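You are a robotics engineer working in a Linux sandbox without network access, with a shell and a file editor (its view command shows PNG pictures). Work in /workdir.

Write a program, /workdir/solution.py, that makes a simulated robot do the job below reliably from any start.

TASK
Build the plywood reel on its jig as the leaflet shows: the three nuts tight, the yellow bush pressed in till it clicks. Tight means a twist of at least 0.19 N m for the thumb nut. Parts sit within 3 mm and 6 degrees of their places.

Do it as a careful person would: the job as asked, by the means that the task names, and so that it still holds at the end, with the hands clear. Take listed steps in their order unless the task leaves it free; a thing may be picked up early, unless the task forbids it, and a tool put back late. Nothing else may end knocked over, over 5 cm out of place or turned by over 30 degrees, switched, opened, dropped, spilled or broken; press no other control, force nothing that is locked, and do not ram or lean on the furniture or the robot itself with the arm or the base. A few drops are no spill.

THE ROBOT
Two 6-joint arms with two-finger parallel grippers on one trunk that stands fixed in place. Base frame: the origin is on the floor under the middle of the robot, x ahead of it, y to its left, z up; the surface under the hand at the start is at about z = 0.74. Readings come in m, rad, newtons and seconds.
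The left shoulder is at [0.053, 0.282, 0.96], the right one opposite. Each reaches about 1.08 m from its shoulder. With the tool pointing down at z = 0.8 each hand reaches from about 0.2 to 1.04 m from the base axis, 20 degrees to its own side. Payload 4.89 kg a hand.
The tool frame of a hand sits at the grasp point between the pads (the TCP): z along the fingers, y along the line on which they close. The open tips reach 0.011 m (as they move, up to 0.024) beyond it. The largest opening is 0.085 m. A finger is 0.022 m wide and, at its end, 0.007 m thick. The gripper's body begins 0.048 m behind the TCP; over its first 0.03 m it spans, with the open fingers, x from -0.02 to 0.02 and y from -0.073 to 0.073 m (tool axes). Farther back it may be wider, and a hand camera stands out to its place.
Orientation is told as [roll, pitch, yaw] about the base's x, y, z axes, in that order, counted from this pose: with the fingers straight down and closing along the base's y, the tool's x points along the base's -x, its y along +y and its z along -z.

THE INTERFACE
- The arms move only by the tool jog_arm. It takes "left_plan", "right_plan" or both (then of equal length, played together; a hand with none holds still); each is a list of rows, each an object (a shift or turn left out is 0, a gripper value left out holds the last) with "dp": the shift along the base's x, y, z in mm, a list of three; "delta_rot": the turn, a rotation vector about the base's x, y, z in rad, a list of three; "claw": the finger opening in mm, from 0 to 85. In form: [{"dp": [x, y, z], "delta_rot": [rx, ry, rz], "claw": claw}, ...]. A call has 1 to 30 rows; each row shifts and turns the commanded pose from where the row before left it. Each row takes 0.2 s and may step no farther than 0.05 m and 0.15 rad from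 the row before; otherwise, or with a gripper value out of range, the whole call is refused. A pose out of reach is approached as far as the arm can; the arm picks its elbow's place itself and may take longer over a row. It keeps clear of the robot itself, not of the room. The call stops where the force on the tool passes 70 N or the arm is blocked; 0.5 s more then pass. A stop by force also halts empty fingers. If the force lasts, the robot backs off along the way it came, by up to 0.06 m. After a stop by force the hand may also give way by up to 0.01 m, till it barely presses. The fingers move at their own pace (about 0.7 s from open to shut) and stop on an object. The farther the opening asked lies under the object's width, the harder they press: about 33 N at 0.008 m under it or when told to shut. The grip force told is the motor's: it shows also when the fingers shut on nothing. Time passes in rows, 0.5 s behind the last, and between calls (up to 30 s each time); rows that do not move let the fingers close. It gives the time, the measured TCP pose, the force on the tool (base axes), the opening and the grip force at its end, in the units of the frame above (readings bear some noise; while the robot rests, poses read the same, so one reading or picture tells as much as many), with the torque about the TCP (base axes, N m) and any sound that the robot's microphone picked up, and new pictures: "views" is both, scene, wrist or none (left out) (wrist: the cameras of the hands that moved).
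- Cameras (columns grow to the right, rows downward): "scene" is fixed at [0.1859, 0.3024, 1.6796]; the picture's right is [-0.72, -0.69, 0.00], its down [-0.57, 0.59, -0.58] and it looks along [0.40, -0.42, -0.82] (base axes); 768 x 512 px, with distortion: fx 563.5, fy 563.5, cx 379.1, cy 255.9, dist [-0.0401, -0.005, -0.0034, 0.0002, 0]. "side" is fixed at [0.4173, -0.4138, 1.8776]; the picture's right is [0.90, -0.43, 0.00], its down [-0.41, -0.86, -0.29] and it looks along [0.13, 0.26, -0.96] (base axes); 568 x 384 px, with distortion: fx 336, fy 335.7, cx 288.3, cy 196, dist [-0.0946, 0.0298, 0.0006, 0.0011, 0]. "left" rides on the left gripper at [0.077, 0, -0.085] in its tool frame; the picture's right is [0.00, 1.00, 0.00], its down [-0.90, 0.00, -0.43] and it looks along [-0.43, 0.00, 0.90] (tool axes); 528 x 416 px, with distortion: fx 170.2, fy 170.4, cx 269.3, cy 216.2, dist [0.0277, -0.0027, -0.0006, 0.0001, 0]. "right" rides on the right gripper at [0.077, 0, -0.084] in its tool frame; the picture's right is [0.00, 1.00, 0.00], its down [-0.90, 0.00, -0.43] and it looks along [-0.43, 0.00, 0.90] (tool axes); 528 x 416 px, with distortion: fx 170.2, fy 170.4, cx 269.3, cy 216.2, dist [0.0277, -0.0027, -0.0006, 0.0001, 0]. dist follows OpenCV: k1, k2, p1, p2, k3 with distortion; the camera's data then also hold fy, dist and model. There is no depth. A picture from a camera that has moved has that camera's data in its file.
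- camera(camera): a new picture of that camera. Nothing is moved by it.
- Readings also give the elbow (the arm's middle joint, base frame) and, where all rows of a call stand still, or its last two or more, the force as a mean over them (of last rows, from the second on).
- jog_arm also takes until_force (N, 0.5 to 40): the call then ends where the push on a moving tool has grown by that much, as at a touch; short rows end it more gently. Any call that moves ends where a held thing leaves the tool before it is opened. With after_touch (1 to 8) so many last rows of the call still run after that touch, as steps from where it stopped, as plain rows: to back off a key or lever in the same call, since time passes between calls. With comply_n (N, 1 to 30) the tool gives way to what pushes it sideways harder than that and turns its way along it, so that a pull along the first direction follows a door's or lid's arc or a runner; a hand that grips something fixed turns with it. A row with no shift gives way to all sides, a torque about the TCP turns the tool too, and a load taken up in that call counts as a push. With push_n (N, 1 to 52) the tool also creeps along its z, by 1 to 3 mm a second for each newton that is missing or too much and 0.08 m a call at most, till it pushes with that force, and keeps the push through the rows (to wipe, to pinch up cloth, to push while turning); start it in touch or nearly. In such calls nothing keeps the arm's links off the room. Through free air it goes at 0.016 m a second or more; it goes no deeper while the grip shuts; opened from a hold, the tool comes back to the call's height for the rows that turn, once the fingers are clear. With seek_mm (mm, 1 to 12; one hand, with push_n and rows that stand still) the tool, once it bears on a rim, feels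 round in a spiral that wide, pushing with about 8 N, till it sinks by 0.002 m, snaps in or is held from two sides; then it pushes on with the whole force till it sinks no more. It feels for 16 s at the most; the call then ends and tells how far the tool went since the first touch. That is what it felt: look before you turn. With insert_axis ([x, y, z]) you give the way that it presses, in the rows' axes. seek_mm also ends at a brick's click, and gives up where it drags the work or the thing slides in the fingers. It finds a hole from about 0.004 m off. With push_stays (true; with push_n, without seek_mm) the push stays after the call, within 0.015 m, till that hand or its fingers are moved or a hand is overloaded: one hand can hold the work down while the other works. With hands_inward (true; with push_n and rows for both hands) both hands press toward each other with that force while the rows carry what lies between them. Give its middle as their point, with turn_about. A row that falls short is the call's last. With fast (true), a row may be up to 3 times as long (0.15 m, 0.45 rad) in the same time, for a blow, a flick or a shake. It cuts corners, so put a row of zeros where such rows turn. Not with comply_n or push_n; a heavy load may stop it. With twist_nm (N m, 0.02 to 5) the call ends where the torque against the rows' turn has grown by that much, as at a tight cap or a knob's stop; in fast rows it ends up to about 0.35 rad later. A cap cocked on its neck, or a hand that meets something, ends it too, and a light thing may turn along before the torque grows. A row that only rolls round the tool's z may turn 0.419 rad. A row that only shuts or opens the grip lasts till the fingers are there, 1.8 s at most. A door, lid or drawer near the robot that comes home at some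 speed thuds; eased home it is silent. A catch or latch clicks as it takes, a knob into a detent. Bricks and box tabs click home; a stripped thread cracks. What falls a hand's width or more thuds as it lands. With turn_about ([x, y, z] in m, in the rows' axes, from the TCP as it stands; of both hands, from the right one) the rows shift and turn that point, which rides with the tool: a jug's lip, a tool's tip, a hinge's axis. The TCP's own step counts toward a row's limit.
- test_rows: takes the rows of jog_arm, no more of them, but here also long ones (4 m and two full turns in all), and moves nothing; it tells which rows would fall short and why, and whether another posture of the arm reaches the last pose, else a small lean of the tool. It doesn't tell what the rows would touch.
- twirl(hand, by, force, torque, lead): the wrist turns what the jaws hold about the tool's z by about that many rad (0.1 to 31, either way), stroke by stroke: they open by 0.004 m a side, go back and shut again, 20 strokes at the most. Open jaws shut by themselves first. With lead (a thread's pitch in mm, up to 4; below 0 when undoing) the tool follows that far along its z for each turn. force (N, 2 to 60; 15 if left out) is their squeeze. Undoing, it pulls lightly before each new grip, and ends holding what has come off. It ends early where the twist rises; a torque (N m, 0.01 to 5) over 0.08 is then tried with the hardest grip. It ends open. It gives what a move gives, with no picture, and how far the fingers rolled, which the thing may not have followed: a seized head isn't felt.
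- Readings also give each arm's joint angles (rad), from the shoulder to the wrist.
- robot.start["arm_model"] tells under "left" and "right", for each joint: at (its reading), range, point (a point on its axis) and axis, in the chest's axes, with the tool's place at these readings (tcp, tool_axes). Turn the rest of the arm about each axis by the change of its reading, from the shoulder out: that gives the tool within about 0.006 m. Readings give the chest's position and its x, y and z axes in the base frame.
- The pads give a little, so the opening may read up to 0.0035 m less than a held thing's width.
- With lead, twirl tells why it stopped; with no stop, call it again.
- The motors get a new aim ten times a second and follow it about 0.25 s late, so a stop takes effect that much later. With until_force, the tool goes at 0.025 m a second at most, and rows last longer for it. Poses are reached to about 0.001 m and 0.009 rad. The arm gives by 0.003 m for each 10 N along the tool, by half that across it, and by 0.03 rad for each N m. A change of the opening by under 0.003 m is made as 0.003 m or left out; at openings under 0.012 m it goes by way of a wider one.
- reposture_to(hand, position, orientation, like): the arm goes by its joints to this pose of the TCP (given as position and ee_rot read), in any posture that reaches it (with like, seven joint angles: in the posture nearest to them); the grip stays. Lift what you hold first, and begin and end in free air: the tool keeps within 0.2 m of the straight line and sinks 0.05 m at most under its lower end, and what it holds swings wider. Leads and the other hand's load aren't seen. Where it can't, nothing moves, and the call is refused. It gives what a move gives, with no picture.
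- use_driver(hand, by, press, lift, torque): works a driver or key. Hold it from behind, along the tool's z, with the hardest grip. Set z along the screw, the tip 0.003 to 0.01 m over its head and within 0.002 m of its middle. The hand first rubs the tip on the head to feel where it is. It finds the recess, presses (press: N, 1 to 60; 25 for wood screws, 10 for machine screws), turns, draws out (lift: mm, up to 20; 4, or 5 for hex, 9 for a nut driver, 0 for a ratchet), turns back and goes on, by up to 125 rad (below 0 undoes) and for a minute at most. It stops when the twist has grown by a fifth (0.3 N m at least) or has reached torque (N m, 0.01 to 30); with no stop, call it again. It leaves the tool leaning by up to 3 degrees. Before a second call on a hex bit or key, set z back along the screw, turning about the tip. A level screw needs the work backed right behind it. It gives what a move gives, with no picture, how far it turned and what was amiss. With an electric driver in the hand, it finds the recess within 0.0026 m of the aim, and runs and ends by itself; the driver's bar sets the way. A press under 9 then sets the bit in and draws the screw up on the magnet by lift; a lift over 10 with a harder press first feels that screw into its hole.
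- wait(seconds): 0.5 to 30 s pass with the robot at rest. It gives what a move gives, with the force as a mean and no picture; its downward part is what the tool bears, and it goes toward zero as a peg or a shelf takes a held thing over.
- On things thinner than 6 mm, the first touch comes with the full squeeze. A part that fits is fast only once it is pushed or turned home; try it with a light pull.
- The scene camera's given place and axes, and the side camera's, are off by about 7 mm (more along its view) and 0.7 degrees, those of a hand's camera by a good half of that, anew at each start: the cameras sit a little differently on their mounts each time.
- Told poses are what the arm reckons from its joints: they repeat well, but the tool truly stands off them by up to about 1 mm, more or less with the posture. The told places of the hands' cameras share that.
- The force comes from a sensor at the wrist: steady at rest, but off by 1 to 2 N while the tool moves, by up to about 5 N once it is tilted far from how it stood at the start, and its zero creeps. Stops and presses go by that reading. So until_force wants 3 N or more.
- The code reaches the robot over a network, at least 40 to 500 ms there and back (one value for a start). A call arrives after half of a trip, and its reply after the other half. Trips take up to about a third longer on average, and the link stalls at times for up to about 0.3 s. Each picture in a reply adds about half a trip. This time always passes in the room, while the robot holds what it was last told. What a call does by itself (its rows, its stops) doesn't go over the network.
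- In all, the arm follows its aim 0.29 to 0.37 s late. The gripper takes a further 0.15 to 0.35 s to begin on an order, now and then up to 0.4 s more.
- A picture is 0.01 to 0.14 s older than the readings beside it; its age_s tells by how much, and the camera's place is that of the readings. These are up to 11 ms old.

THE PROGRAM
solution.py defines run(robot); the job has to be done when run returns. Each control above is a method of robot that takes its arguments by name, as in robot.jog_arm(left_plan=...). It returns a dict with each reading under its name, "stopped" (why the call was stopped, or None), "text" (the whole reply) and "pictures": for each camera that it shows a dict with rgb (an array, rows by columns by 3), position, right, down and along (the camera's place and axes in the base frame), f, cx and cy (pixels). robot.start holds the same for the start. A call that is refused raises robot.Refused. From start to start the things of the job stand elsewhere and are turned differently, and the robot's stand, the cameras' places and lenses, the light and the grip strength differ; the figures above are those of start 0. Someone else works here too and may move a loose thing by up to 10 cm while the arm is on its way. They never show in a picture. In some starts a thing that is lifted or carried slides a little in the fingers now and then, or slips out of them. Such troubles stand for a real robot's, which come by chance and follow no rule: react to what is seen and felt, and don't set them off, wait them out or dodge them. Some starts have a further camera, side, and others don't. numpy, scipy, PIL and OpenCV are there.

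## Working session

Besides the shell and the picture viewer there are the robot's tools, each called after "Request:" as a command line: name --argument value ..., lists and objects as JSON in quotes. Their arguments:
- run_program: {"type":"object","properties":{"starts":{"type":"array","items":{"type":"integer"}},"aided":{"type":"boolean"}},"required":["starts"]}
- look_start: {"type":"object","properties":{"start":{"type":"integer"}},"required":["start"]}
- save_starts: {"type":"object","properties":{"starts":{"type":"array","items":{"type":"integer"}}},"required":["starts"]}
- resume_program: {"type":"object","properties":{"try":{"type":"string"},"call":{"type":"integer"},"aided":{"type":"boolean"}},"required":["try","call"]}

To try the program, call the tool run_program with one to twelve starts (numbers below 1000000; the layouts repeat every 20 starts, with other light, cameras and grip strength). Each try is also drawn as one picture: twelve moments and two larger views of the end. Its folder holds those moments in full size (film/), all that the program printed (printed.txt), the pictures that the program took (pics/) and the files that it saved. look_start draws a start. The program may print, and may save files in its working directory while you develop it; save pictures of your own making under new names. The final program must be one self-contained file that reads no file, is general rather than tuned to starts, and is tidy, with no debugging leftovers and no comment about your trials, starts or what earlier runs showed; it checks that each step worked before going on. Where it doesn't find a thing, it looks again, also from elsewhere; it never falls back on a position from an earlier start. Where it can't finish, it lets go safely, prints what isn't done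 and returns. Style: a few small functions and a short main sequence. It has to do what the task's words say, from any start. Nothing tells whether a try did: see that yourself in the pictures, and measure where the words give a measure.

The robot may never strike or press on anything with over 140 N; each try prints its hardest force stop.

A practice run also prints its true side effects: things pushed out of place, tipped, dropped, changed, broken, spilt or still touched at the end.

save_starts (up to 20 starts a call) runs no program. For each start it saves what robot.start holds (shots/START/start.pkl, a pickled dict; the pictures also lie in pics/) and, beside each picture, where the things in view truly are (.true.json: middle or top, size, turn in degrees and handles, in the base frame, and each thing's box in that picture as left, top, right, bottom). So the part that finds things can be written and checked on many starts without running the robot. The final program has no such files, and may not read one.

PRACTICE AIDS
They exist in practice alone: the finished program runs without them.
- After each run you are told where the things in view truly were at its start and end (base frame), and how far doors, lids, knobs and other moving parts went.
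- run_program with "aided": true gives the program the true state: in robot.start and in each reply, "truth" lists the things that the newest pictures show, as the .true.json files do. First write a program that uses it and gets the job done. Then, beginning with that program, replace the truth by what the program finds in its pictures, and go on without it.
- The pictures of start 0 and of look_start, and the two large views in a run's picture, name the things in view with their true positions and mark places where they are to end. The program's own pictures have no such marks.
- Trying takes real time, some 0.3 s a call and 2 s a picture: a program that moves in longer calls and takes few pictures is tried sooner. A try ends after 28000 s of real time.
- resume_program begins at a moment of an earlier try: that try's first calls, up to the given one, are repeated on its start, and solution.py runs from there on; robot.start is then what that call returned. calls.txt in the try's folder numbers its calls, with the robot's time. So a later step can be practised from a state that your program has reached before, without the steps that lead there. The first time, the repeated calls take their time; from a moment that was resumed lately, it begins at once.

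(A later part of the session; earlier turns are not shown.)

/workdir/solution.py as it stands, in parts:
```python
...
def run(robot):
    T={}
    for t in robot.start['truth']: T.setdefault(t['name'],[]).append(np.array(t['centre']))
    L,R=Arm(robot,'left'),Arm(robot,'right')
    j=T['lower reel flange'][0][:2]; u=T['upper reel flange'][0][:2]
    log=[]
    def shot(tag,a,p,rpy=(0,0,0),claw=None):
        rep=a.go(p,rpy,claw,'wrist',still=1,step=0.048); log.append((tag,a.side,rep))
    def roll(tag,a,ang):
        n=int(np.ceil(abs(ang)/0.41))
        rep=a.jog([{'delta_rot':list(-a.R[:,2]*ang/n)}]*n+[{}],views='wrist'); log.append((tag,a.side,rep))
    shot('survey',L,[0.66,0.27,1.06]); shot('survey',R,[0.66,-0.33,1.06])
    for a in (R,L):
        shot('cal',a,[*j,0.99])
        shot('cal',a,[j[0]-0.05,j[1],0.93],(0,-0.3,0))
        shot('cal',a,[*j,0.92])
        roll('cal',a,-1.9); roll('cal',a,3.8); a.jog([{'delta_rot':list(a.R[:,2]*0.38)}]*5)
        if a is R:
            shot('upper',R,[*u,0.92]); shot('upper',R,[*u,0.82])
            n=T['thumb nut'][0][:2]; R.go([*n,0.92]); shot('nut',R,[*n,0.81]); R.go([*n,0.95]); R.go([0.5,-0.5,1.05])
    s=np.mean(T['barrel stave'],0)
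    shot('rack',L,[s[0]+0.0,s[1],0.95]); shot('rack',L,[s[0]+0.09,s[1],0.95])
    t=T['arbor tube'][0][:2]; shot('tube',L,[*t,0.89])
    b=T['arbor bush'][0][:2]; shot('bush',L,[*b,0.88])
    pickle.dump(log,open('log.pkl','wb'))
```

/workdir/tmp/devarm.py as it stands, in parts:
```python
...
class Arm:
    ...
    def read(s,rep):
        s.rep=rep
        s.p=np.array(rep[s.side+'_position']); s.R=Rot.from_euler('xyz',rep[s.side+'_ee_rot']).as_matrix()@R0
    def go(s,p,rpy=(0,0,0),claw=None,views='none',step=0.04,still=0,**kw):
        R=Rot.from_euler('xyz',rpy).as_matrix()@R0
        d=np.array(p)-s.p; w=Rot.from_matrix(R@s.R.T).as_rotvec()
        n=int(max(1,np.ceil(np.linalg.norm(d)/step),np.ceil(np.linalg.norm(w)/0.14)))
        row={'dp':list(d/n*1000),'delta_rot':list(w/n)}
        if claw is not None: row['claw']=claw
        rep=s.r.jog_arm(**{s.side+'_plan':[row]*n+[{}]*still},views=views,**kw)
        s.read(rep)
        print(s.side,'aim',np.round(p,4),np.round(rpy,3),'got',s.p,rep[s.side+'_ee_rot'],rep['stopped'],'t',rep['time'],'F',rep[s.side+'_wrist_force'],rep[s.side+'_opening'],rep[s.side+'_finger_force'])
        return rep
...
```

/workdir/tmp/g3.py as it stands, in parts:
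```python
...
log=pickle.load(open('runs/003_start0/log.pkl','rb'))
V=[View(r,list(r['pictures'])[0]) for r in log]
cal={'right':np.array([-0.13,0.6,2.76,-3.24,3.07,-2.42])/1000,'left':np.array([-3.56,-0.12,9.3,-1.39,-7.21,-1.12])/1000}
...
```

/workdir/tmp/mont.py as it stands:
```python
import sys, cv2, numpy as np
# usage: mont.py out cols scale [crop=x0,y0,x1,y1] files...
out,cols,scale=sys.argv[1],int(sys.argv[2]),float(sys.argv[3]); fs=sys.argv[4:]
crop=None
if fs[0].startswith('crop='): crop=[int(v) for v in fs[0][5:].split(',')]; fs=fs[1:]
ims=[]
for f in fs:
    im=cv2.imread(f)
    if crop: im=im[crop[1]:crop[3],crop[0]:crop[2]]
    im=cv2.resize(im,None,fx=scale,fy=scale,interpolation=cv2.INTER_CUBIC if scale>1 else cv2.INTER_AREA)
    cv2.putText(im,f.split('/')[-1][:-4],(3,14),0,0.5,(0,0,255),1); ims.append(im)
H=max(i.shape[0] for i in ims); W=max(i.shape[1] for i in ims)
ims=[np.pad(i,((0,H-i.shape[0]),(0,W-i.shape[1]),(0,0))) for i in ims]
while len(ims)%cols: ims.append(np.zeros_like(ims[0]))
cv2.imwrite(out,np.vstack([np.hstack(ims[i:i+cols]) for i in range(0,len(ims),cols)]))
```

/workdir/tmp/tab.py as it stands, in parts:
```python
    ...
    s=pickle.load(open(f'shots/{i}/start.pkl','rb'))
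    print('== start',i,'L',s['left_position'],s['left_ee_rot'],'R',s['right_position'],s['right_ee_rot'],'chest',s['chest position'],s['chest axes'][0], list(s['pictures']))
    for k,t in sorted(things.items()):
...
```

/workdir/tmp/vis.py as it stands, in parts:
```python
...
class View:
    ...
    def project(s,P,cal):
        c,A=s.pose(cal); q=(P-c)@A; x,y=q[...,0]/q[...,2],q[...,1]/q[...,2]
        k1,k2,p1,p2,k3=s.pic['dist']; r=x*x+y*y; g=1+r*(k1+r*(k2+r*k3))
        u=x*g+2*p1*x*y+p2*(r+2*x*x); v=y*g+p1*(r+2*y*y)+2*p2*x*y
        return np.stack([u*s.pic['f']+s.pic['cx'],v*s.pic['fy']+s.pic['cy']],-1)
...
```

View /workdir/tmp/m.png

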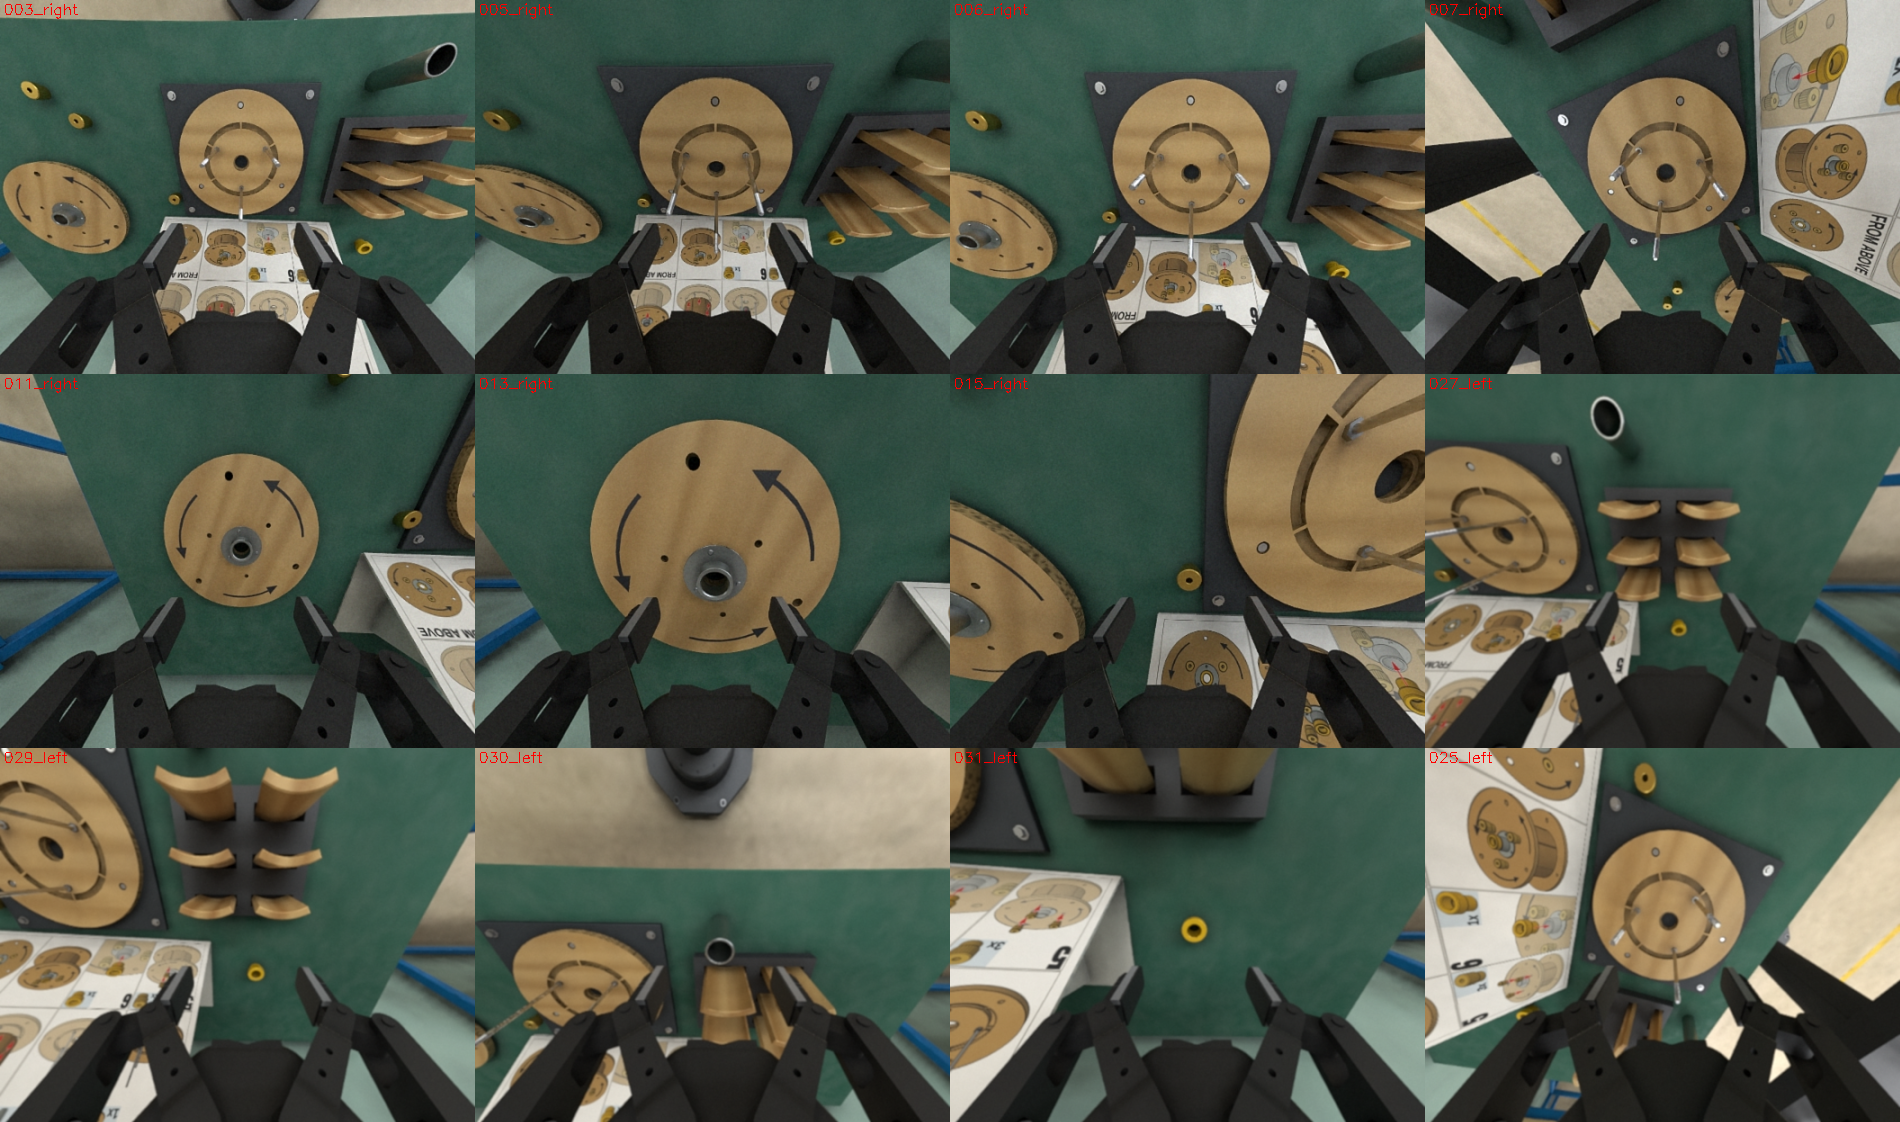

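```bash
cd /workdir && d=runs/006_start0/pics; e=runs/008_start0/pics; python3 tmp/mont.py tmp/m.png 4 0.9 $d/009_left.png $d/010_left.png $d/019_left.png $d/024_left.png $d/025_left.png $d/072_left.png $e/116_right.png $e/118_right.png $e/122_right.png $e/130_right.png $e/133_right.png $e/144_right.png && echo ok
```

```text
ok
```

View /workdir/tmp/m.png

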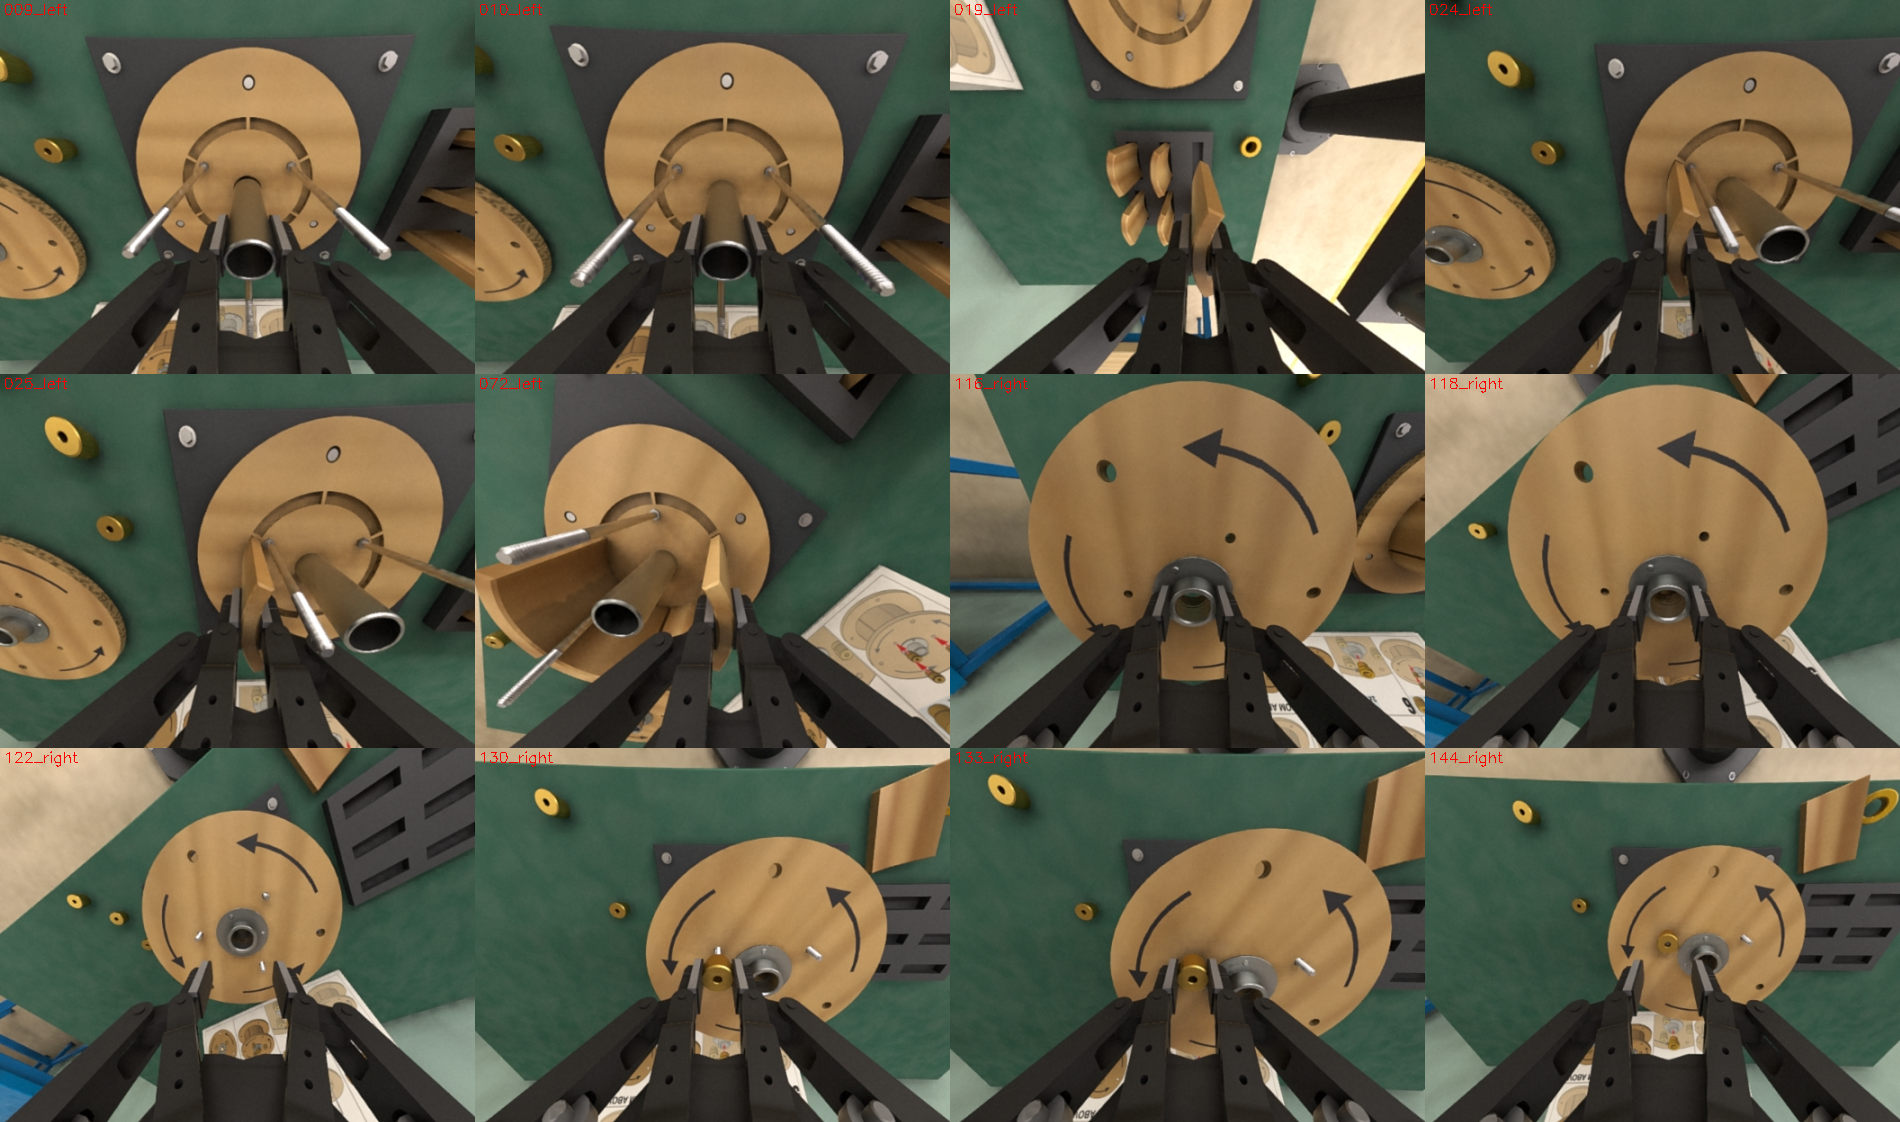

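```bash
cd /workdir
cat > tmp/col.py <<'E'
import sys; sys.path.insert(0,'tmp')
from vis import *
np.set_printoptions(suppress=True,linewidth=200,precision=2)
cal=np.zeros(6)
def samp(v,P):
    uv=v.project(np.array(P),cal); ok=(uv[:,0]>2)&(uv[:,0]<525)&(uv[:,1]>2)&(uv[:,1]<240)
    if ok.sum()<3: return None
    c=v.rgb[uv[ok,1].round().astype(int),uv[ok,0].round().astype(int)]
    m=np.median(c,0); l=np.log(m+8); return np.r_[m,l[0]-l[1],l[2]-l[1]]
a=np.linspace(0,6.28,24); U=np.c_[np.cos(a),np.sin(a),0*a]
for s in (21,22,25,27,33,35):
    log=pickle.load(open(f'runs/009_start{s}/log.pkl','rb'))
    T={}
    for _,_,r in log:
        for t in r['truth']: T.setdefault(t['name'],[]).append(np.array(t['centre']))
    j=T['lower reel flange'][0]
    out={}
    for tag,side,r in log:
        v=View(r,side)
        def put(k,P):
            x=samp(v,P)
            if x is not None and k+side[0] not in out: out[k+side[0]]=x
        if tag=='cal':
            put('wood',[j[0],j[1],.762]+.11*U); put('dark',[j[0],j[1],.75]+.155*U[[3,9,14,20]]); put('table',[j[0]-.17,j[1],.74]+.02*U)
        if tag=='nut':
            n=r['right_position']; put('nut',[n[0],n[1],.761]+.008*U)
        if tag=='bush':
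            n=r['left_position']; put('bush',[n[0],n[1],.765]+.014*U)
    print(s,' | '.join(f'{k} {x[:3].astype(int)} {x[3:]}' for k,x in sorted(out.items())))
E
python3 tmp/col.py
python3 - <<'E'
import cv2,numpy as np
ims=[]
def crop(f,x,y,h,z):
    im=cv2.imread(f); im=np.pad(im,((80,80),(80,80),(0,0)))[y-h+80:y+h+80,x-h+80:x+h+80]; return cv2.resize(im,(400,400),interpolation=cv2.INTER_CUBIC)
e='/workdir/runs/008_start0/pics/'
ims=[crop(e+'130_right.png',269,248,40,5),crop(e+'133_right.png',269,248,40,5),crop(e+'133_right.png',65,48,40,5),crop(e+'144_right.png',490,62,40,5),
crop('/workdir/runs/009_start27/pics/025_left.png',110,190,70,5),crop('/workdir/runs/009_start27/pics/007_right.png',450,90,70,5),crop('/workdir/runs/009_start27/pics/005_right.png',402,265,25,5),crop('/workdir/runs/009_start27/pics/013_right.png',266,220,50,5)]
cv2.imwrite('/workdir/tmp/m.png',np.vstack([np.hstack(ims[:4]),np.hstack(ims[4:])]))
E
```

```text
21 bushl [230 178  35] [ 0.24 -1.46] | darkl [56 55 53] [ 0.02 -0.02] | darkr [55 55 53] [-0.01 -0.04] | nutr [127  95  37] [ 0.27 -0.83] | tablel [66 96 76] [-0.35 -0.22] | tabler [65 98 77] [-0.37 -0.21] | woodl [183 141  88] [ 0.25 -0.44] | woodr [182 143  87] [ 0.23 -0.46]
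22 bushl [150 130  34] [ 0.13 -1.18] | darkl [63 62 64] [0.01 0.03] | darkr [54 55 58] [-0.01  0.05] | nutr [129  96  40] [ 0.28 -0.76] | tablel [ 73 107  89] [-0.35 -0.17] | tabler [64 95 81] [-0.36 -0.15] | woodl [195 153  99] [ 0.23 -0.41] | woodr [176 137  90] [ 0.24 -0.39]
25 bushl [206 166  38] [ 0.2  -1.33] | darkl [48 52 54] [-0.07  0.03] | darkr [56 58 59] [-0.03  0.02] | nutr [116  93  45] [ 0.2  -0.65] | tablel [44 63 54] [-0.3  -0.14] | tabler [45 69 58] [-0.38 -0.15] | woodl [165 132  89] [ 0.21 -0.37] | woodr [161 132  86] [ 0.19 -0.4 ]
27 bushl [194 158  37] [ 0.2  -1.29] | darkl [53 55 55] [-0.02  0.  ] | darkr [48 52 54] [-0.07  0.02] | nutr [116  91  38] [ 0.23 -0.77] | tablel [57 90 75] [-0.41 -0.17] | tabler [60 94 81] [-0.41 -0.14] | woodl [153 123  80] [ 0.21 -0.39] | woodr [162 133  88] [ 0.19 -0.38]
33 bushl [253 207  51] [ 0.19 -1.29] | darkl [61 58 55] [ 0.04 -0.05] | darkr [72 78 81] [-0.07  0.03] | nutr [90 87 50] [ 0.03 -0.5 ] | tablel [69 96 73] [-0.3  -0.25] | tabler [ 69 108  94] [-0.41 -0.13] | woodl [196 146  87] [ 0.28 -0.49] | woodr [196 166 110] [ 0.16 -0.39]
35 bushl [177 150  29] [ 0.16 -1.45] | darkl [59 58 57] [ 0.02 -0.02] | darkr [62 64 61] [-0.03 -0.04] | nutr [144 112  45] [ 0.23 -0.82] | tablel [64 91 72] [-0.32 -0.21] | tabler [62 97 76] [-0.4  -0.22] | woodl [191 148  93] [ 0.25 -0.43] | woodr [190 155  99] [ 0.19 -0.42]
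```

View /workdir/tmp/m.png

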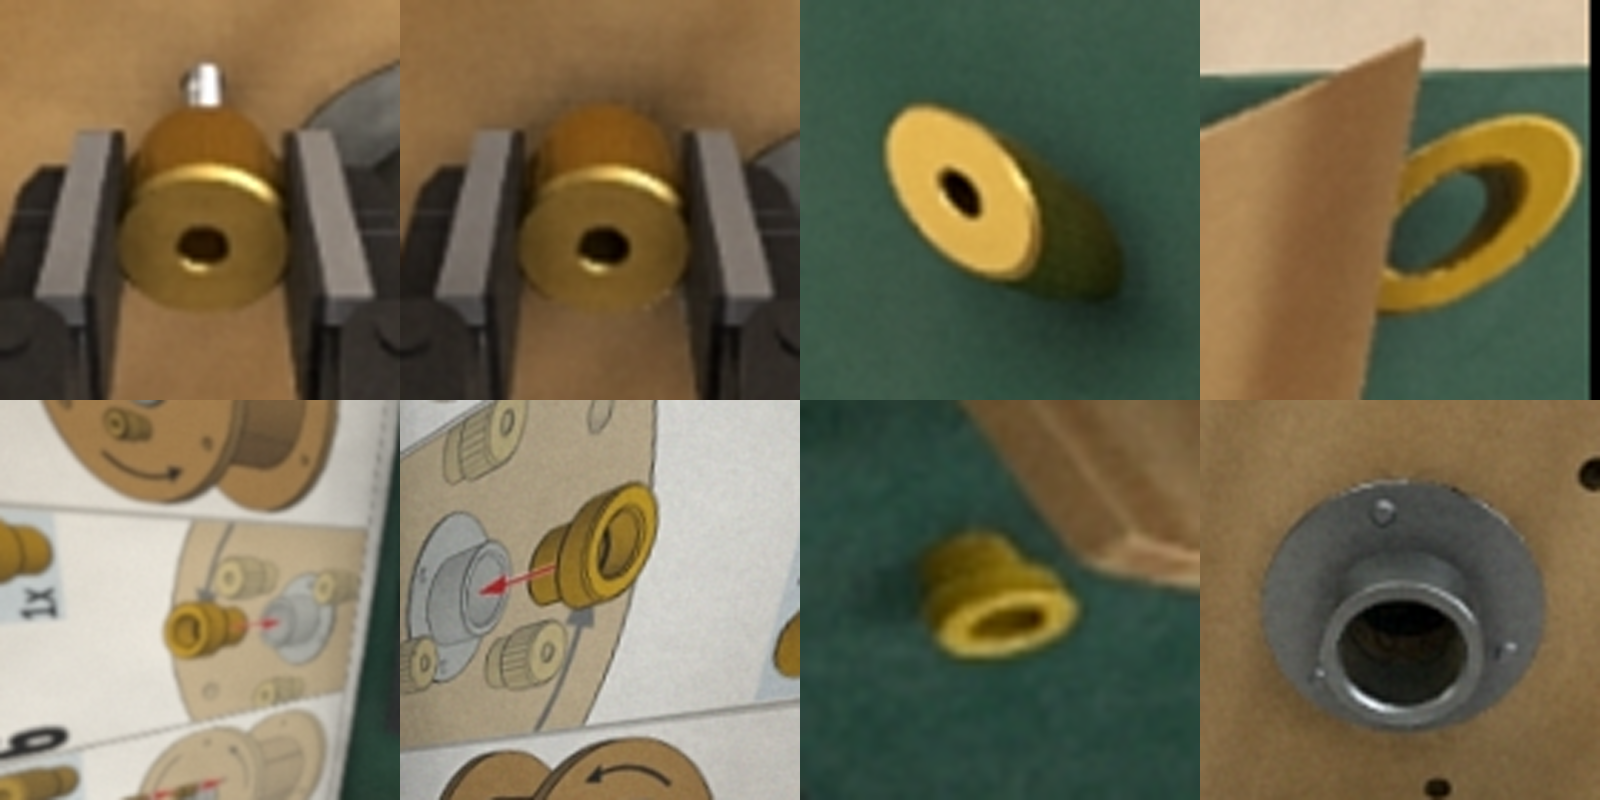

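```bash
mkdir -p /workdir/src && cd /workdir && cat > src/a_geometry.py <<'E'
"""Builds the plywood reel on its jig: tube, six staves, upper flange, three nuts, bush.

Parts are found with the hand cameras by fitting their edges. Poses are 4 x 4 matrices in
the base frame, in metres; the sizes of parts and gripper are written in millimetres.
"""
import itertools
import re
from collections import namedtuple

import cv2
import numpy as np
from scipy.spatial.transform import Rotation

MM = 0.001
DEG = np.pi / 180
TABLE = 0.74
UP = np.array([0.0, 0.0, 1.0])
inv, norm = np.linalg.inv, np.linalg.norm


# ---------------------------------------------------------------- poses and shapes

def frame(position=(0, 0, 0), turn=(0, 0, 0)):
    pose = np.eye(4)
    pose[:3, :3] = Rotation.from_rotvec(turn).as_matrix()
    pose[:3, 3] = position
    return pose


def spin(angle):
    return frame(turn=(0, 0, angle))


def apply(pose, points):
    return np.asarray(points) @ pose[:3, :3].T + pose[:3, 3]


def rotvec(pose):
    return Rotation.from_matrix(pose[:3, :3]).as_rotvec()


def polar(radius, angle, z=0.0):
    return np.stack(np.broadcast_arrays(radius * np.cos(angle), radius * np.sin(angle), z), -1)


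def spread(low, high, step, least=1):
    """The middles of equal pieces of a span."""
    count = max(least, round((high - low) / step))
    return low + (np.arange(count) + 0.5) * (high - low) / count


def grid(*axes):
    return np.stack(np.meshgrid(*axes, indexing="ij"), -1).reshape(-1, len(axes))


def block(low, high, step=5 * MM):
    return grid(*[np.linspace(a, b, int(np.ceil((b - a) / step)) + 1) for a, b in zip(low, high)])


Ring = namedtuple("Ring", "inner outer foot top half", defaults=[np.pi])


def outline(ring, z, face):
    """Edge samples round one flat face of a ring: point, that face's normal, the wall's normal."""
    for radius, side in (ring.inner, -1), (ring.outer, 1):
        if radius:
            angle = spread(-ring.half, ring.half, np.sqrt(0.5 / radius), 12)
            yield polar(radius * MM, angle, z * MM), face * UP, polar(side, angle)
    for side in (-1, 1) if ring.half < np.pi else ():
        radii = spread(ring.inner + 1, ring.outer - 1, 2) * MM
        yield polar(radii, side * ring.half, z * MM), face * UP, polar(1, side * (ring.half + np.pi / 2))


def uprights(ring):
    """Edge samples along a ring's walls: its corners, and facets that show as its silhouette."""
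    z = spread(ring.foot + 1, ring.top - 1, np.sqrt(ring.top - ring.foot) / 2) * MM
    for angle in spread(-ring.half, ring.half, 10 * DEG):
        yield polar(ring.outer * MM, angle, z), polar(1, angle - 5 * DEG), polar(1, angle + 5 * DEG)
    for side in (-1, 1) if ring.half < np.pi else ():
        for radius, wall in (ring.inner, -1), (ring.outer, 1):
            angle = side * ring.half
            yield polar(radius * MM, angle, z), polar(wall, angle), polar(1, angle + side * np.pi / 2)


class Shape:
    """A solid made of rings about its z axis, with cuts (pose, ring) let into its top face."""

    def __init__(self, name, colour, rings, cuts=(), symmetry=0.0):
        self.name, self.colour, self.rings, self.symmetry = name, colour, rings, symmetry
        edges = [edge for ring in rings for edge in
                 (*outline(ring, ring.top, 1), *outline(ring, ring.foot, -1), *uprights(ring))]
        edges += [(apply(pose, point), face, -wall @ pose[:3, :3].T)
                  for pose, ring in cuts for point, face, wall in outline(ring, ring.top, 1)]
        self.point, self.face, self.wall = np.hstack([np.broadcast_arrays(*edge) for edge in edges])
        self.smooth = (self.face * self.wall).sum(1) > 0.9
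        self.along = np.cross(self.face, self.wall)
        self.along /= norm(self.along, axis=1, keepdims=True)
        self.cloud = np.vstack([
            polar(radius * MM, np.linspace(-ring.half, ring.half, int(radius * ring.half / 2) + 2), z * MM)
            for ring in rings
            for radius in np.linspace(ring.inner, ring.outer, int((ring.outer - ring.inner) / 5) + 2)
            for z in np.linspace(ring.foot, ring.top, int((ring.top - ring.foot) / 7) + 2)])
        self.box = np.array([self.cloud.min(0), self.cloud.max(0)])
        self.middle = self.box.mean(0)
        self.height = self.box[1, 2]

    def contains(self, points):
        x, y, z = np.moveaxis(points / MM, -1, 0)
        radius, angle = np.hypot(x, y), abs(np.arctan2(y, x))
        return np.any([(ring.inner < radius) & (radius < ring.outer) & (angle <= ring.half)
                       & (ring.foot < z) & (z < ring.top) for ring in self.rings], 0)

    def visible(self, eye):
        """Which edge samples show from an eye in the shape's frame, and which of their two faces do."""
        ray = eye - self.point
        ray /= norm(ray, axis=1, keepdims=True)
        face, wall = (self.face * ray).sum(1) > 0, (self.wall * ray).sum(1) > 0
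        shown = np.flatnonzero(np.where(self.smooth, face != wall, face | wall))
        steps = np.array([1, 3, 6, 10, 15, 22, 30, 45])[:, None, None] * MM
        shown = shown[~self.contains(self.point[shown] + steps * ray[shown]).any(0)]
        return shown, face[shown], wall[shown]


def holes(radius, first, size, z):
    return [(frame(polar(radius * MM, (first + k * 120) * DEG)), Ring(0, size, 0, z)) for k in range(3)]


STUD_CIRCLE = 56
POCKETS = [spin((30 + 60 * k) * DEG) for k in range(6)]
LOWER = Shape("lower flange", "wood", [Ring(16.4, 125, 0, 12)],
              [(pocket, Ring(64.5, 75.5, 0, 12, 28.7 * DEG)) for pocket in POCKETS] + holes(100, 60, 5, 12),
              120 * DEG)
UPPER = Shape("upper flange", "wood", [Ring(13.2, 125, 0, 18), Ring(13.2, 17.5, 18, 38)],
              holes(STUD_CIRCLE, 0, 3.6, 18) + holes(100, 60, 5, 18) + [(np.eye(4), Ring(0, 34, 0, 18))],
              120 * DEG)
STAVE = Shape("stave", "wood", [Ring(65, 75, 0, 100, 28.3 * DEG)], symmetry=360 * DEG)
TUBE = Shape("tube", "steel", [Ring(13.4, 16, 0, 99)])
NUT = Shape("nut", "brass", [Ring(3.3, 9.5, 0, 5), Ring(3.3, 12.2, 5, 21)])
BUSH = Shape("bush", "yellow", [Ring(10.2, 13, 0, 13), Ring(10.2, 17.7, 13, 25)])


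def fingertip(opening):
    """How far the fingers reach beyond the TCP, in mm."""
    return np.sqrt(57.15 ** 2 - (opening / 2 - 5.3) ** 2) - 33.15


def gripper(opening):
    """Boxes (low corner, high corner) in the tool frame: fingers, body, wrist, and last the camera."""
    gap, tip = opening / 2, fingertip(opening)
    finger = [((-11, gap, tip - 19), (11, gap + 7.5, tip)),
              ((-11, gap, tip - 33), (11, gap + 12, tip - 19)),
              ((-14, gap, tip - 42), (14, gap + 22, tip - 33)),
              ((-20, min(gap, 20), -48), (20, gap + 31, tip - 42))]
    boxes = finger + [((a, -e, c), (d, -b, f)) for (a, b, c), (d, e, f) in finger]
    wide = 63 + opening / 8.5
    boxes += [((-20, -wide, -95), (20, wide, -48)), ((-38, -40, -110), (38, 40, -66)),
              ((-50, -50, -300), (50, 50, -110)), ((38, -25, -135), (104, 25, -70))]
    return np.array(boxes) * MM
E
cat > src/b_vision.py <<'E'


# ---------------------------------------------------------------- pictures

def ramp(value, low, high):
    return np.clip((value - low) / (high - low), 0, 1)


def likeness(rgb, colour):
    """How much each pixel looks like a material, from 0 to 1."""
    red, green, blue = np.moveaxis(np.log(cv2.GaussianBlur(rgb.astype(np.float32), (0, 0), 0.7) + 8), -1, 0)
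    warm, yellow = red - green, (red + green) / 2 - blue
    light = red - np.median(red)
    if colour == "wood":
        return ramp(warm, 0.0, 0.15) * ramp(yellow, 0.25, 0.4) * ramp(yellow, 1.1, 0.8)
    if colour == "brass":
        return ramp(warm, -0.25, -0.05) * ramp(yellow, 0.45, 0.7) * ramp(warm - yellow / 2, 0.0, -0.12)
    if colour == "yellow":
        return ramp(warm, -0.15, 0.0) * ramp(yellow, 0.7, 1.1)
    if colour == "table":
        return ramp(warm, -0.12, -0.24)
    grey = ramp(abs(warm), 0.3, 0.15) * ramp(yellow, 0.45, 0.25)
    return grey * ramp(light, *{"steel": (0.0, 0.7), "paper": (0.5, 0.8), "dark": (0.6, 0.3)}[colour])


def sample(image, pixels, method=cv2.INTER_LINEAR):
    return cv2.remap(image, pixels.astype(np.float32), None, method, borderMode=cv2.BORDER_REPLICATE)


class View:
    """One picture of a hand camera, with the pose and opening of that hand."""

    def __init__(self, picture, hand):
        self.picture, self.hand, self.tool = picture, hand, hand.pose
        self.fingers = gripper(hand.opening)[:-2] + np.array([[-MM], [MM]])
        axes = np.column_stack([picture[name] for name in ("right", "down", "along")])
        self.told = frame(picture["position"], Rotation.from_matrix(axes).as_rotvec())
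        light = cv2.GaussianBlur((picture["rgb"] / np.float32(255)) ** 2.2, (0, 0), 0.6)
        self.level = cv2.GaussianBlur(light.mean(2), (0, 0), 1.5) + 0.02
        self.slope = [cv2.Scharr(light, -1, *order, scale=1 / 32) for order in ((1, 0), (0, 1))]

    @property
    def camera(self):
        return self.told @ self.hand.mount

    def project(self, points, nudge=np.eye(4)):
        x, y, depth = np.moveaxis(apply(inv(self.camera @ nudge), points), -1, 0)
        x, y = (np.clip(value / np.maximum(depth, 1e-6), -2.2, 2.2) for value in (x, y))
        k1, k2, p1, p2, k3 = self.picture["dist"]
        r2 = x * x + y * y
        gain = 1 + r2 * (k1 + r2 * (k2 + r2 * k3))
        u = x * gain + 2 * p1 * x * y + p2 * (r2 + 2 * x * x)
        v = y * gain + p1 * (r2 + 2 * y * y) + 2 * p2 * x * y
        return np.stack([u * self.picture["f"] + self.picture["cx"], v * self.picture["fy"] + self.picture["cy"]], -1)

    def sees(self, points):
        """Which points lie in the picture and not behind the gripper."""
        pixels = self.project(points)
        seen = ((pixels > 3) & (pixels < np.array(self.level.shape[::-1]) - 4)).all(-1)
        eye = apply(inv(self.tool), self.camera[:3, 3])
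        ray = apply(inv(self.tool), points[seen]) - eye
        crossings = (self.fingers - eye)[:, :, None] / np.where(ray == 0, 1e-9, ray)
        enter, leave = crossings.min(1).max(-1), crossings.max(1).min(-1)
        seen[seen] = ~((enter < leave) & (enter < 1) & (leave > 0)).any(0)
        return seen

    def edges(self, shape, pose, reach):
        """Seeks each visible edge sample across its edge: (sample, normal, pixel found, shift, clarity)."""
        shown, face, wall = shape.visible(apply(inv(pose), self.camera[:3, 3]))
        points = apply(pose, shape.point[shown])
        keep = self.sees(points)
        shown, points, face, wall = shown[keep], points[keep], face[keep], wall[keep]
        if not len(shown):
            return shown, np.zeros((0, 2)), np.zeros((0, 2)), np.zeros(0), np.zeros(0)
        along, faces, walls = (vectors[shown] @ pose[:3, :3].T for vectors in (shape.along, shape.face, shape.wall))
        pixels = self.project(points)
        normal = (self.project(points + 0.1 * MM * along) - pixels) @ [[0, 1], [-1, 0]]
        normal /= norm(normal, axis=1, keepdims=True) + 1e-12
        # A face that is turned up is redder than its wall and than what lies behind it.
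        lit = face & (faces[:, 2] > 0.8) & ~shape.smooth[shown]
        inward = np.sign(((self.project(points - 0.1 * MM * walls) - pixels) * normal).sum(1))
        shifts = np.arange(-reach - 0.5, reach + 0.6, 0.5)
        track = pixels[:, None] + shifts[:, None] * normal[:, None]
        slope = sum(sample(self.slope[k], track, cv2.INTER_CUBIC) * normal[:, k, None, None] for k in (0, 1))
        strength = np.where(lit[:, None], slope[..., 0] * inward[:, None], norm(slope, axis=2) / 1.3)
        before, here, after = strength[:, :-2], strength[:, 1:-1], strength[:, 2:]
        contrast = here / sample(self.level, track)[:, 1:-1] * ((here > before) & (here >= after))
        merit = np.sqrt(np.clip(contrast, 0, 0.6)) * np.exp(-0.5 * (shifts[1:-1] / reach) ** 2)
        best = np.arange(len(shown)), merit.argmax(1)
        bend = np.minimum(before[best] - 2 * here[best] + after[best], -1e-9)
        shift = shifts[1:-1][best[1]] + np.clip(0.25 * (before[best] - after[best]) / bend, -0.3, 0.3)
        clarity = ramp(contrast[best], 0.03, 0.12) * np.where(lit, 1, 0.5)
        return shown, normal, pixels + shift[:, None] * normal, shift, clarity


def support(shape, pose, views, within=1.0):
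    """How well the pictures bear out the shape's edges at this pose, from 0 to 1."""
    found = total = 0
    for view in views:
        shown, _, _, shift, clarity = view.edges(shape, pose, within + 0.5)
        found += (clarity / (1 + (shift / within) ** 4)).sum()
        total += np.where((shape.face[shown] @ pose[2, :3] > 0.8) & ~shape.smooth[shown], 1, 0.5).sum()
    return found / (total + 5)


def refine(shape, pose, views, slack, axes=np.eye(4), reaches=(5, 3, 2, 1.5), hand=None):
    """Fits the pose to the edges. Slack: how far it may shift (mm) and turn (degrees) along the axes.

    With a hand given, the way that its camera sits on its mount is fitted too.
    """
    scale = np.multiply([*slack, 5, 5, 8, 0.6, 0.6, 0.6], ([MM] * 3 + [DEG] * 3) * 2)
    pivot = frame(apply(pose, shape.middle), rotvec(axes))
    local, mount = inv(pivot) @ pose, hand and hand.mount
    x = np.zeros(12 if hand else 6)

    def moved(x, first=0):
        return frame(*np.split(x[first:first + 6] * scale[first:first + 6], 2))

    def misses(x):
        nudge = inv(hand.mount) @ mount @ moved(x, 6) if hand else np.eye(4)
        return np.concatenate([
            ((view.project(apply(pivot @ moved(x) @ local, shape.point[shown]), nudge) - found) * normal).sum(1)
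            for view, (shown, normal, found, _, _) in zip(views, seen)])

    for reach in reaches:
        seen = [view.edges(shape, pivot @ moved(x) @ local, reach) for view in views]
        clarity = np.concatenate([edges[4] for edges in seen])
        miss = misses(x)
        slopes = np.column_stack([(misses(x + 0.01 * unit) - miss) / 0.01 for unit in np.eye(len(x))])
        step = np.zeros(len(x))
        for width in np.geomspace(reach, reach / 5, 6):
            weighted = slopes.T * clarity / (1 + ((miss + slopes @ step) / width) ** 2) / (reach / 2) ** 2
            step = -np.linalg.solve(weighted @ slopes + np.eye(len(x)), weighted @ miss + x)
        x += step
        if hand:
            hand.mount = mount @ moved(x, 6)
    return pivot @ moved(x) @ local


def plan_view(views, colour, corner, size, step, z):
    """A map of a material at one height: the mean over the pictures that show each spot."""
    points = grid(corner[0] + step * np.arange(size[0]), corner[1] + step * np.arange(size[1]), [z])
    points = points.reshape(*size, 3)
    total, count = np.zeros(size), np.zeros(size)
    for view in views:
        ray = view.camera[:3, 3] - points
        weight = view.sees(points) * (ray[..., 2] / norm(ray, axis=-1)) ** 4 / (ray ** 2).sum(-1)
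        total += weight * sample(likeness(view.picture["rgb"], colour), view.project(points))
        count += weight
    return (total / (count + 0.05)).astype(np.float32)
E
cat > tmp/off.py <<'E'
# offline helpers
import pickle, glob, time, sys
import numpy as np
np.set_printoptions(suppress=True,linewidth=200,precision=2)
for f in sorted(glob.glob('/workdir/src/[ab]_*.py')): exec(compile(open(f).read(),f,'exec'))
class FH:
    def __init__(s): s.mount=np.eye(4)
def toolpose(rep,side):
    p=np.eye(4); p[:3,:3]=Rotation.from_euler('xyz',rep[side+'_ee_rot']).as_matrix()@np.diag([-1.,1,-1]); p[:3,3]=rep[side+'_position']; return p
def mkview(rep,side,H):
    h=H[side]; h.pose=toolpose(rep,side); h.opening=rep[side+'_opening']*1000
    return View(rep['pictures'][side],h)
def load(s):
    log=pickle.load(open(f'/workdir/runs/009_start{s}/log.pkl','rb')); H={'left':FH(),'right':FH()}
    T={}
    for _,_,r in log:
        for t in r['truth']:
            if not any(np.allclose(t['centre'],u['centre'],atol=.003) for u in T.get(t['name'],[])): T.setdefault(t['name'],[]).append(t)
    return [(tag,side,mkview(r,side,H)) for tag,side,r in log],H,T
def six(p): return np.r_[p[:3,3]*1000,rotvec(p)/DEG]
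def draw(view,items,z=3,crop=None,reach=1.5,fingers=False):
    im=cv2.resize(view.picture['rgb'][...,::-1].copy(),None,fx=z,fy=z,interpolation=cv2.INTER_CUBIC)
    allp=[]
    for shape,pose in items:
        shown,n,found,shift,cl=view.edges(shape,pose,reach)
        px=view.project(apply(pose,shape.point[shown])); allp.append(px)
        for p,s,c in zip(px,shift,cl):
            cv2.circle(im,tuple(np.round(((p+.5)*z-.5)*16).astype(int)),16,(0,255,0) if c>.2 and abs(s)<1 else (0,0,255),-1,cv2.LINE_AA,4)
    if fingers:
        for b in view.fingers:
            c=grid(*b.T); px=view.project(apply(view.tool,c))
            cv2.polylines(im,[cv2.convexHull(((px+.5)*z).astype(np.int32))],True,(255,255,0),1)
    if crop:
        a=np.vstack(allp)
        if len(a)==0: return np.zeros((crop,crop,3),np.uint8)
        c=(a.min(0)+a.max(0))/2*z; h=max((a.max(0)-a.min(0)).max()*z/2+8*z,20*z)
        im=cv2.resize(cv2.getRectSubPix(im,(int(2*h),int(2*h)),tuple(map(float,c))),(crop,crop),interpolation=cv2.INTER_AREA)
    return im
def sheet(ims,cols,out='/workdir/tmp/m.png'):
    ims=list(ims)
    while len(ims)%cols: ims.append(np.zeros_like(ims[0]))
    cv2.imwrite(out,np.vstack([np.hstack(ims[i:i+cols]) for i in range(0,len(ims),cols)]))
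def calibrate_off(V,H,T):
    j=T['lower reel flange'][0]['centre']; out={}
    for side in H:
        vs=[v for t,s,v in V if t=='cal' and s==side]
        p=frame([j[0]+.004,j[1]-.003,.75])
        p=refine(LOWER,p,vs,(10,10,1,.05,.05,.5),reaches=(12,8,5,3,2),hand=H[side])
        out[side]=refine(LOWER,p,vs,(10,10,1,.05,.05,2),reaches=(2,1.5,1.5),hand=H[side])
    return out
E
cat > tmp/t1.py <<'E'
exec(open('tmp/off.py').read())
for s in (21,22,25,27,33,35):
    V,H,T=load(s); t=time.time(); J=calibrate_off(V,H,T); j=T['lower reel flange'][0]['centre']
    for side in H:
        vs=[v for t_,s_,v in V if t_=='cal' and s_==side]
        per=[six(refine(LOWER,J[side],[v],(3,3,.01,.01,.01,2),reaches=(2,1.5)))-six(J[side]) for v in vs]
        print(s,side,'jig',six(J[side])-[j[0]*1000,j[1]*1000,750,0,0,0],'mount',six(H[side].mount),'sup',round(support(LOWER,J[side],vs),2),'spread',np.std(per,0)[[0,1,5]])
    print(time.time()-t)
vs=[v for t_,s_,v in V if t_=='cal' and s_=='left']
sheet([draw(v,[(LOWER,J['left'])],z=2,fingers=True) for v in vs[2:4]],2)
E
python3 tmp/t1.py
```

```text
21 left jig [-1.07 -0.25 -1.86 -0.01  0.02 -0.35] mount [-2.62 -2.18  6.93 -0.25  0.44  0.47] sup 0.87 spread [0.09 0.09 0.1 ]
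21 right jig [-0.5  -0.9  -0.15 -0.03  0.02 -0.16] mount [-0.64  0.31  4.15 -0.19  0.11  0.23] sup 0.89 spread [0.05 0.03 0.05]
0.6413905620574951
22 left jig [ 0.05 -0.34 -0.54 -0.01 -0.02  0.03] mount [ 0.25  1.98  2.44 -0.45  0.42 -0.52] sup 0.89 spread [0.04 0.08 0.03]
22 right jig [-0.6  -0.28  0.86  0.02 -0.02 -0.5 ] mount [ 0.24 -0.63 -0.96 -0.07 -0.06  0.21] sup 0.88 spread [0.06 0.15 0.06]
0.6478149890899658
25 left jig [ 0.28  0.02  0.75 -0.04 -0.   -0.39] mount [2.3  1.67 1.64 0.2  0.01 0.6 ] sup 0.87 spread [0.04 0.07 0.08]
25 right jig [ 0.25 -0.76 -0.7  -0.02 -0.02  0.31] mount [  1.68   1.58 -11.37  -0.21   0.31  -0.38] sup 0.88 spread [0.06 0.08 0.04]
0.6437911987304688
27 left jig [ 0.75  0.32 -1.26 -0.   -0.03 -0.16] mount [-1.86  1.12 -7.43 -0.01  0.14 -0.45] sup 0.86 spread [0.04 0.04 0.1 ]
27 right jig [-0.32  0.12  0.17  0.02 -0.03 -0.04] mount [ 3.47 -0.74  0.44 -0.13 -0.21  0.23] sup 0.89 spread [0.03 0.05 0.06]
0.603726863861084
33 left jig [-0.6  -0.07 -0.02  0.01  0.   -0.22] mount [ 3.38  1.89  2.61  0.3  -0.17  0.06] sup 0.88 spread [0.08 0.06 0.06]
33 right jig [-1.39 -0.37 -0.01  0.01  0.03 -0.41] mount [ 3.66  3.07 -5.42 -0.13 -0.61  0.53] sup 0.88 spread [0.08 0.09 0.07]
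0.6022183895111084
35 left jig [ 0.67 -0.21  1.15 -0.01  0.    0.15] mount [-1.64  5.59  0.82  0.25 -0.28  0.03] sup 0.89 spread [0.18 0.13 0.07]
35 right jig [ 0.49 -1.12 -0.01 -0.01 -0.03 -0.12] mount [-2.29 -1.64  5.67 -0.18 -0.14  0.21] sup 0.87 spread [0.13 0.11 0.11]
0.5968809127807617
```

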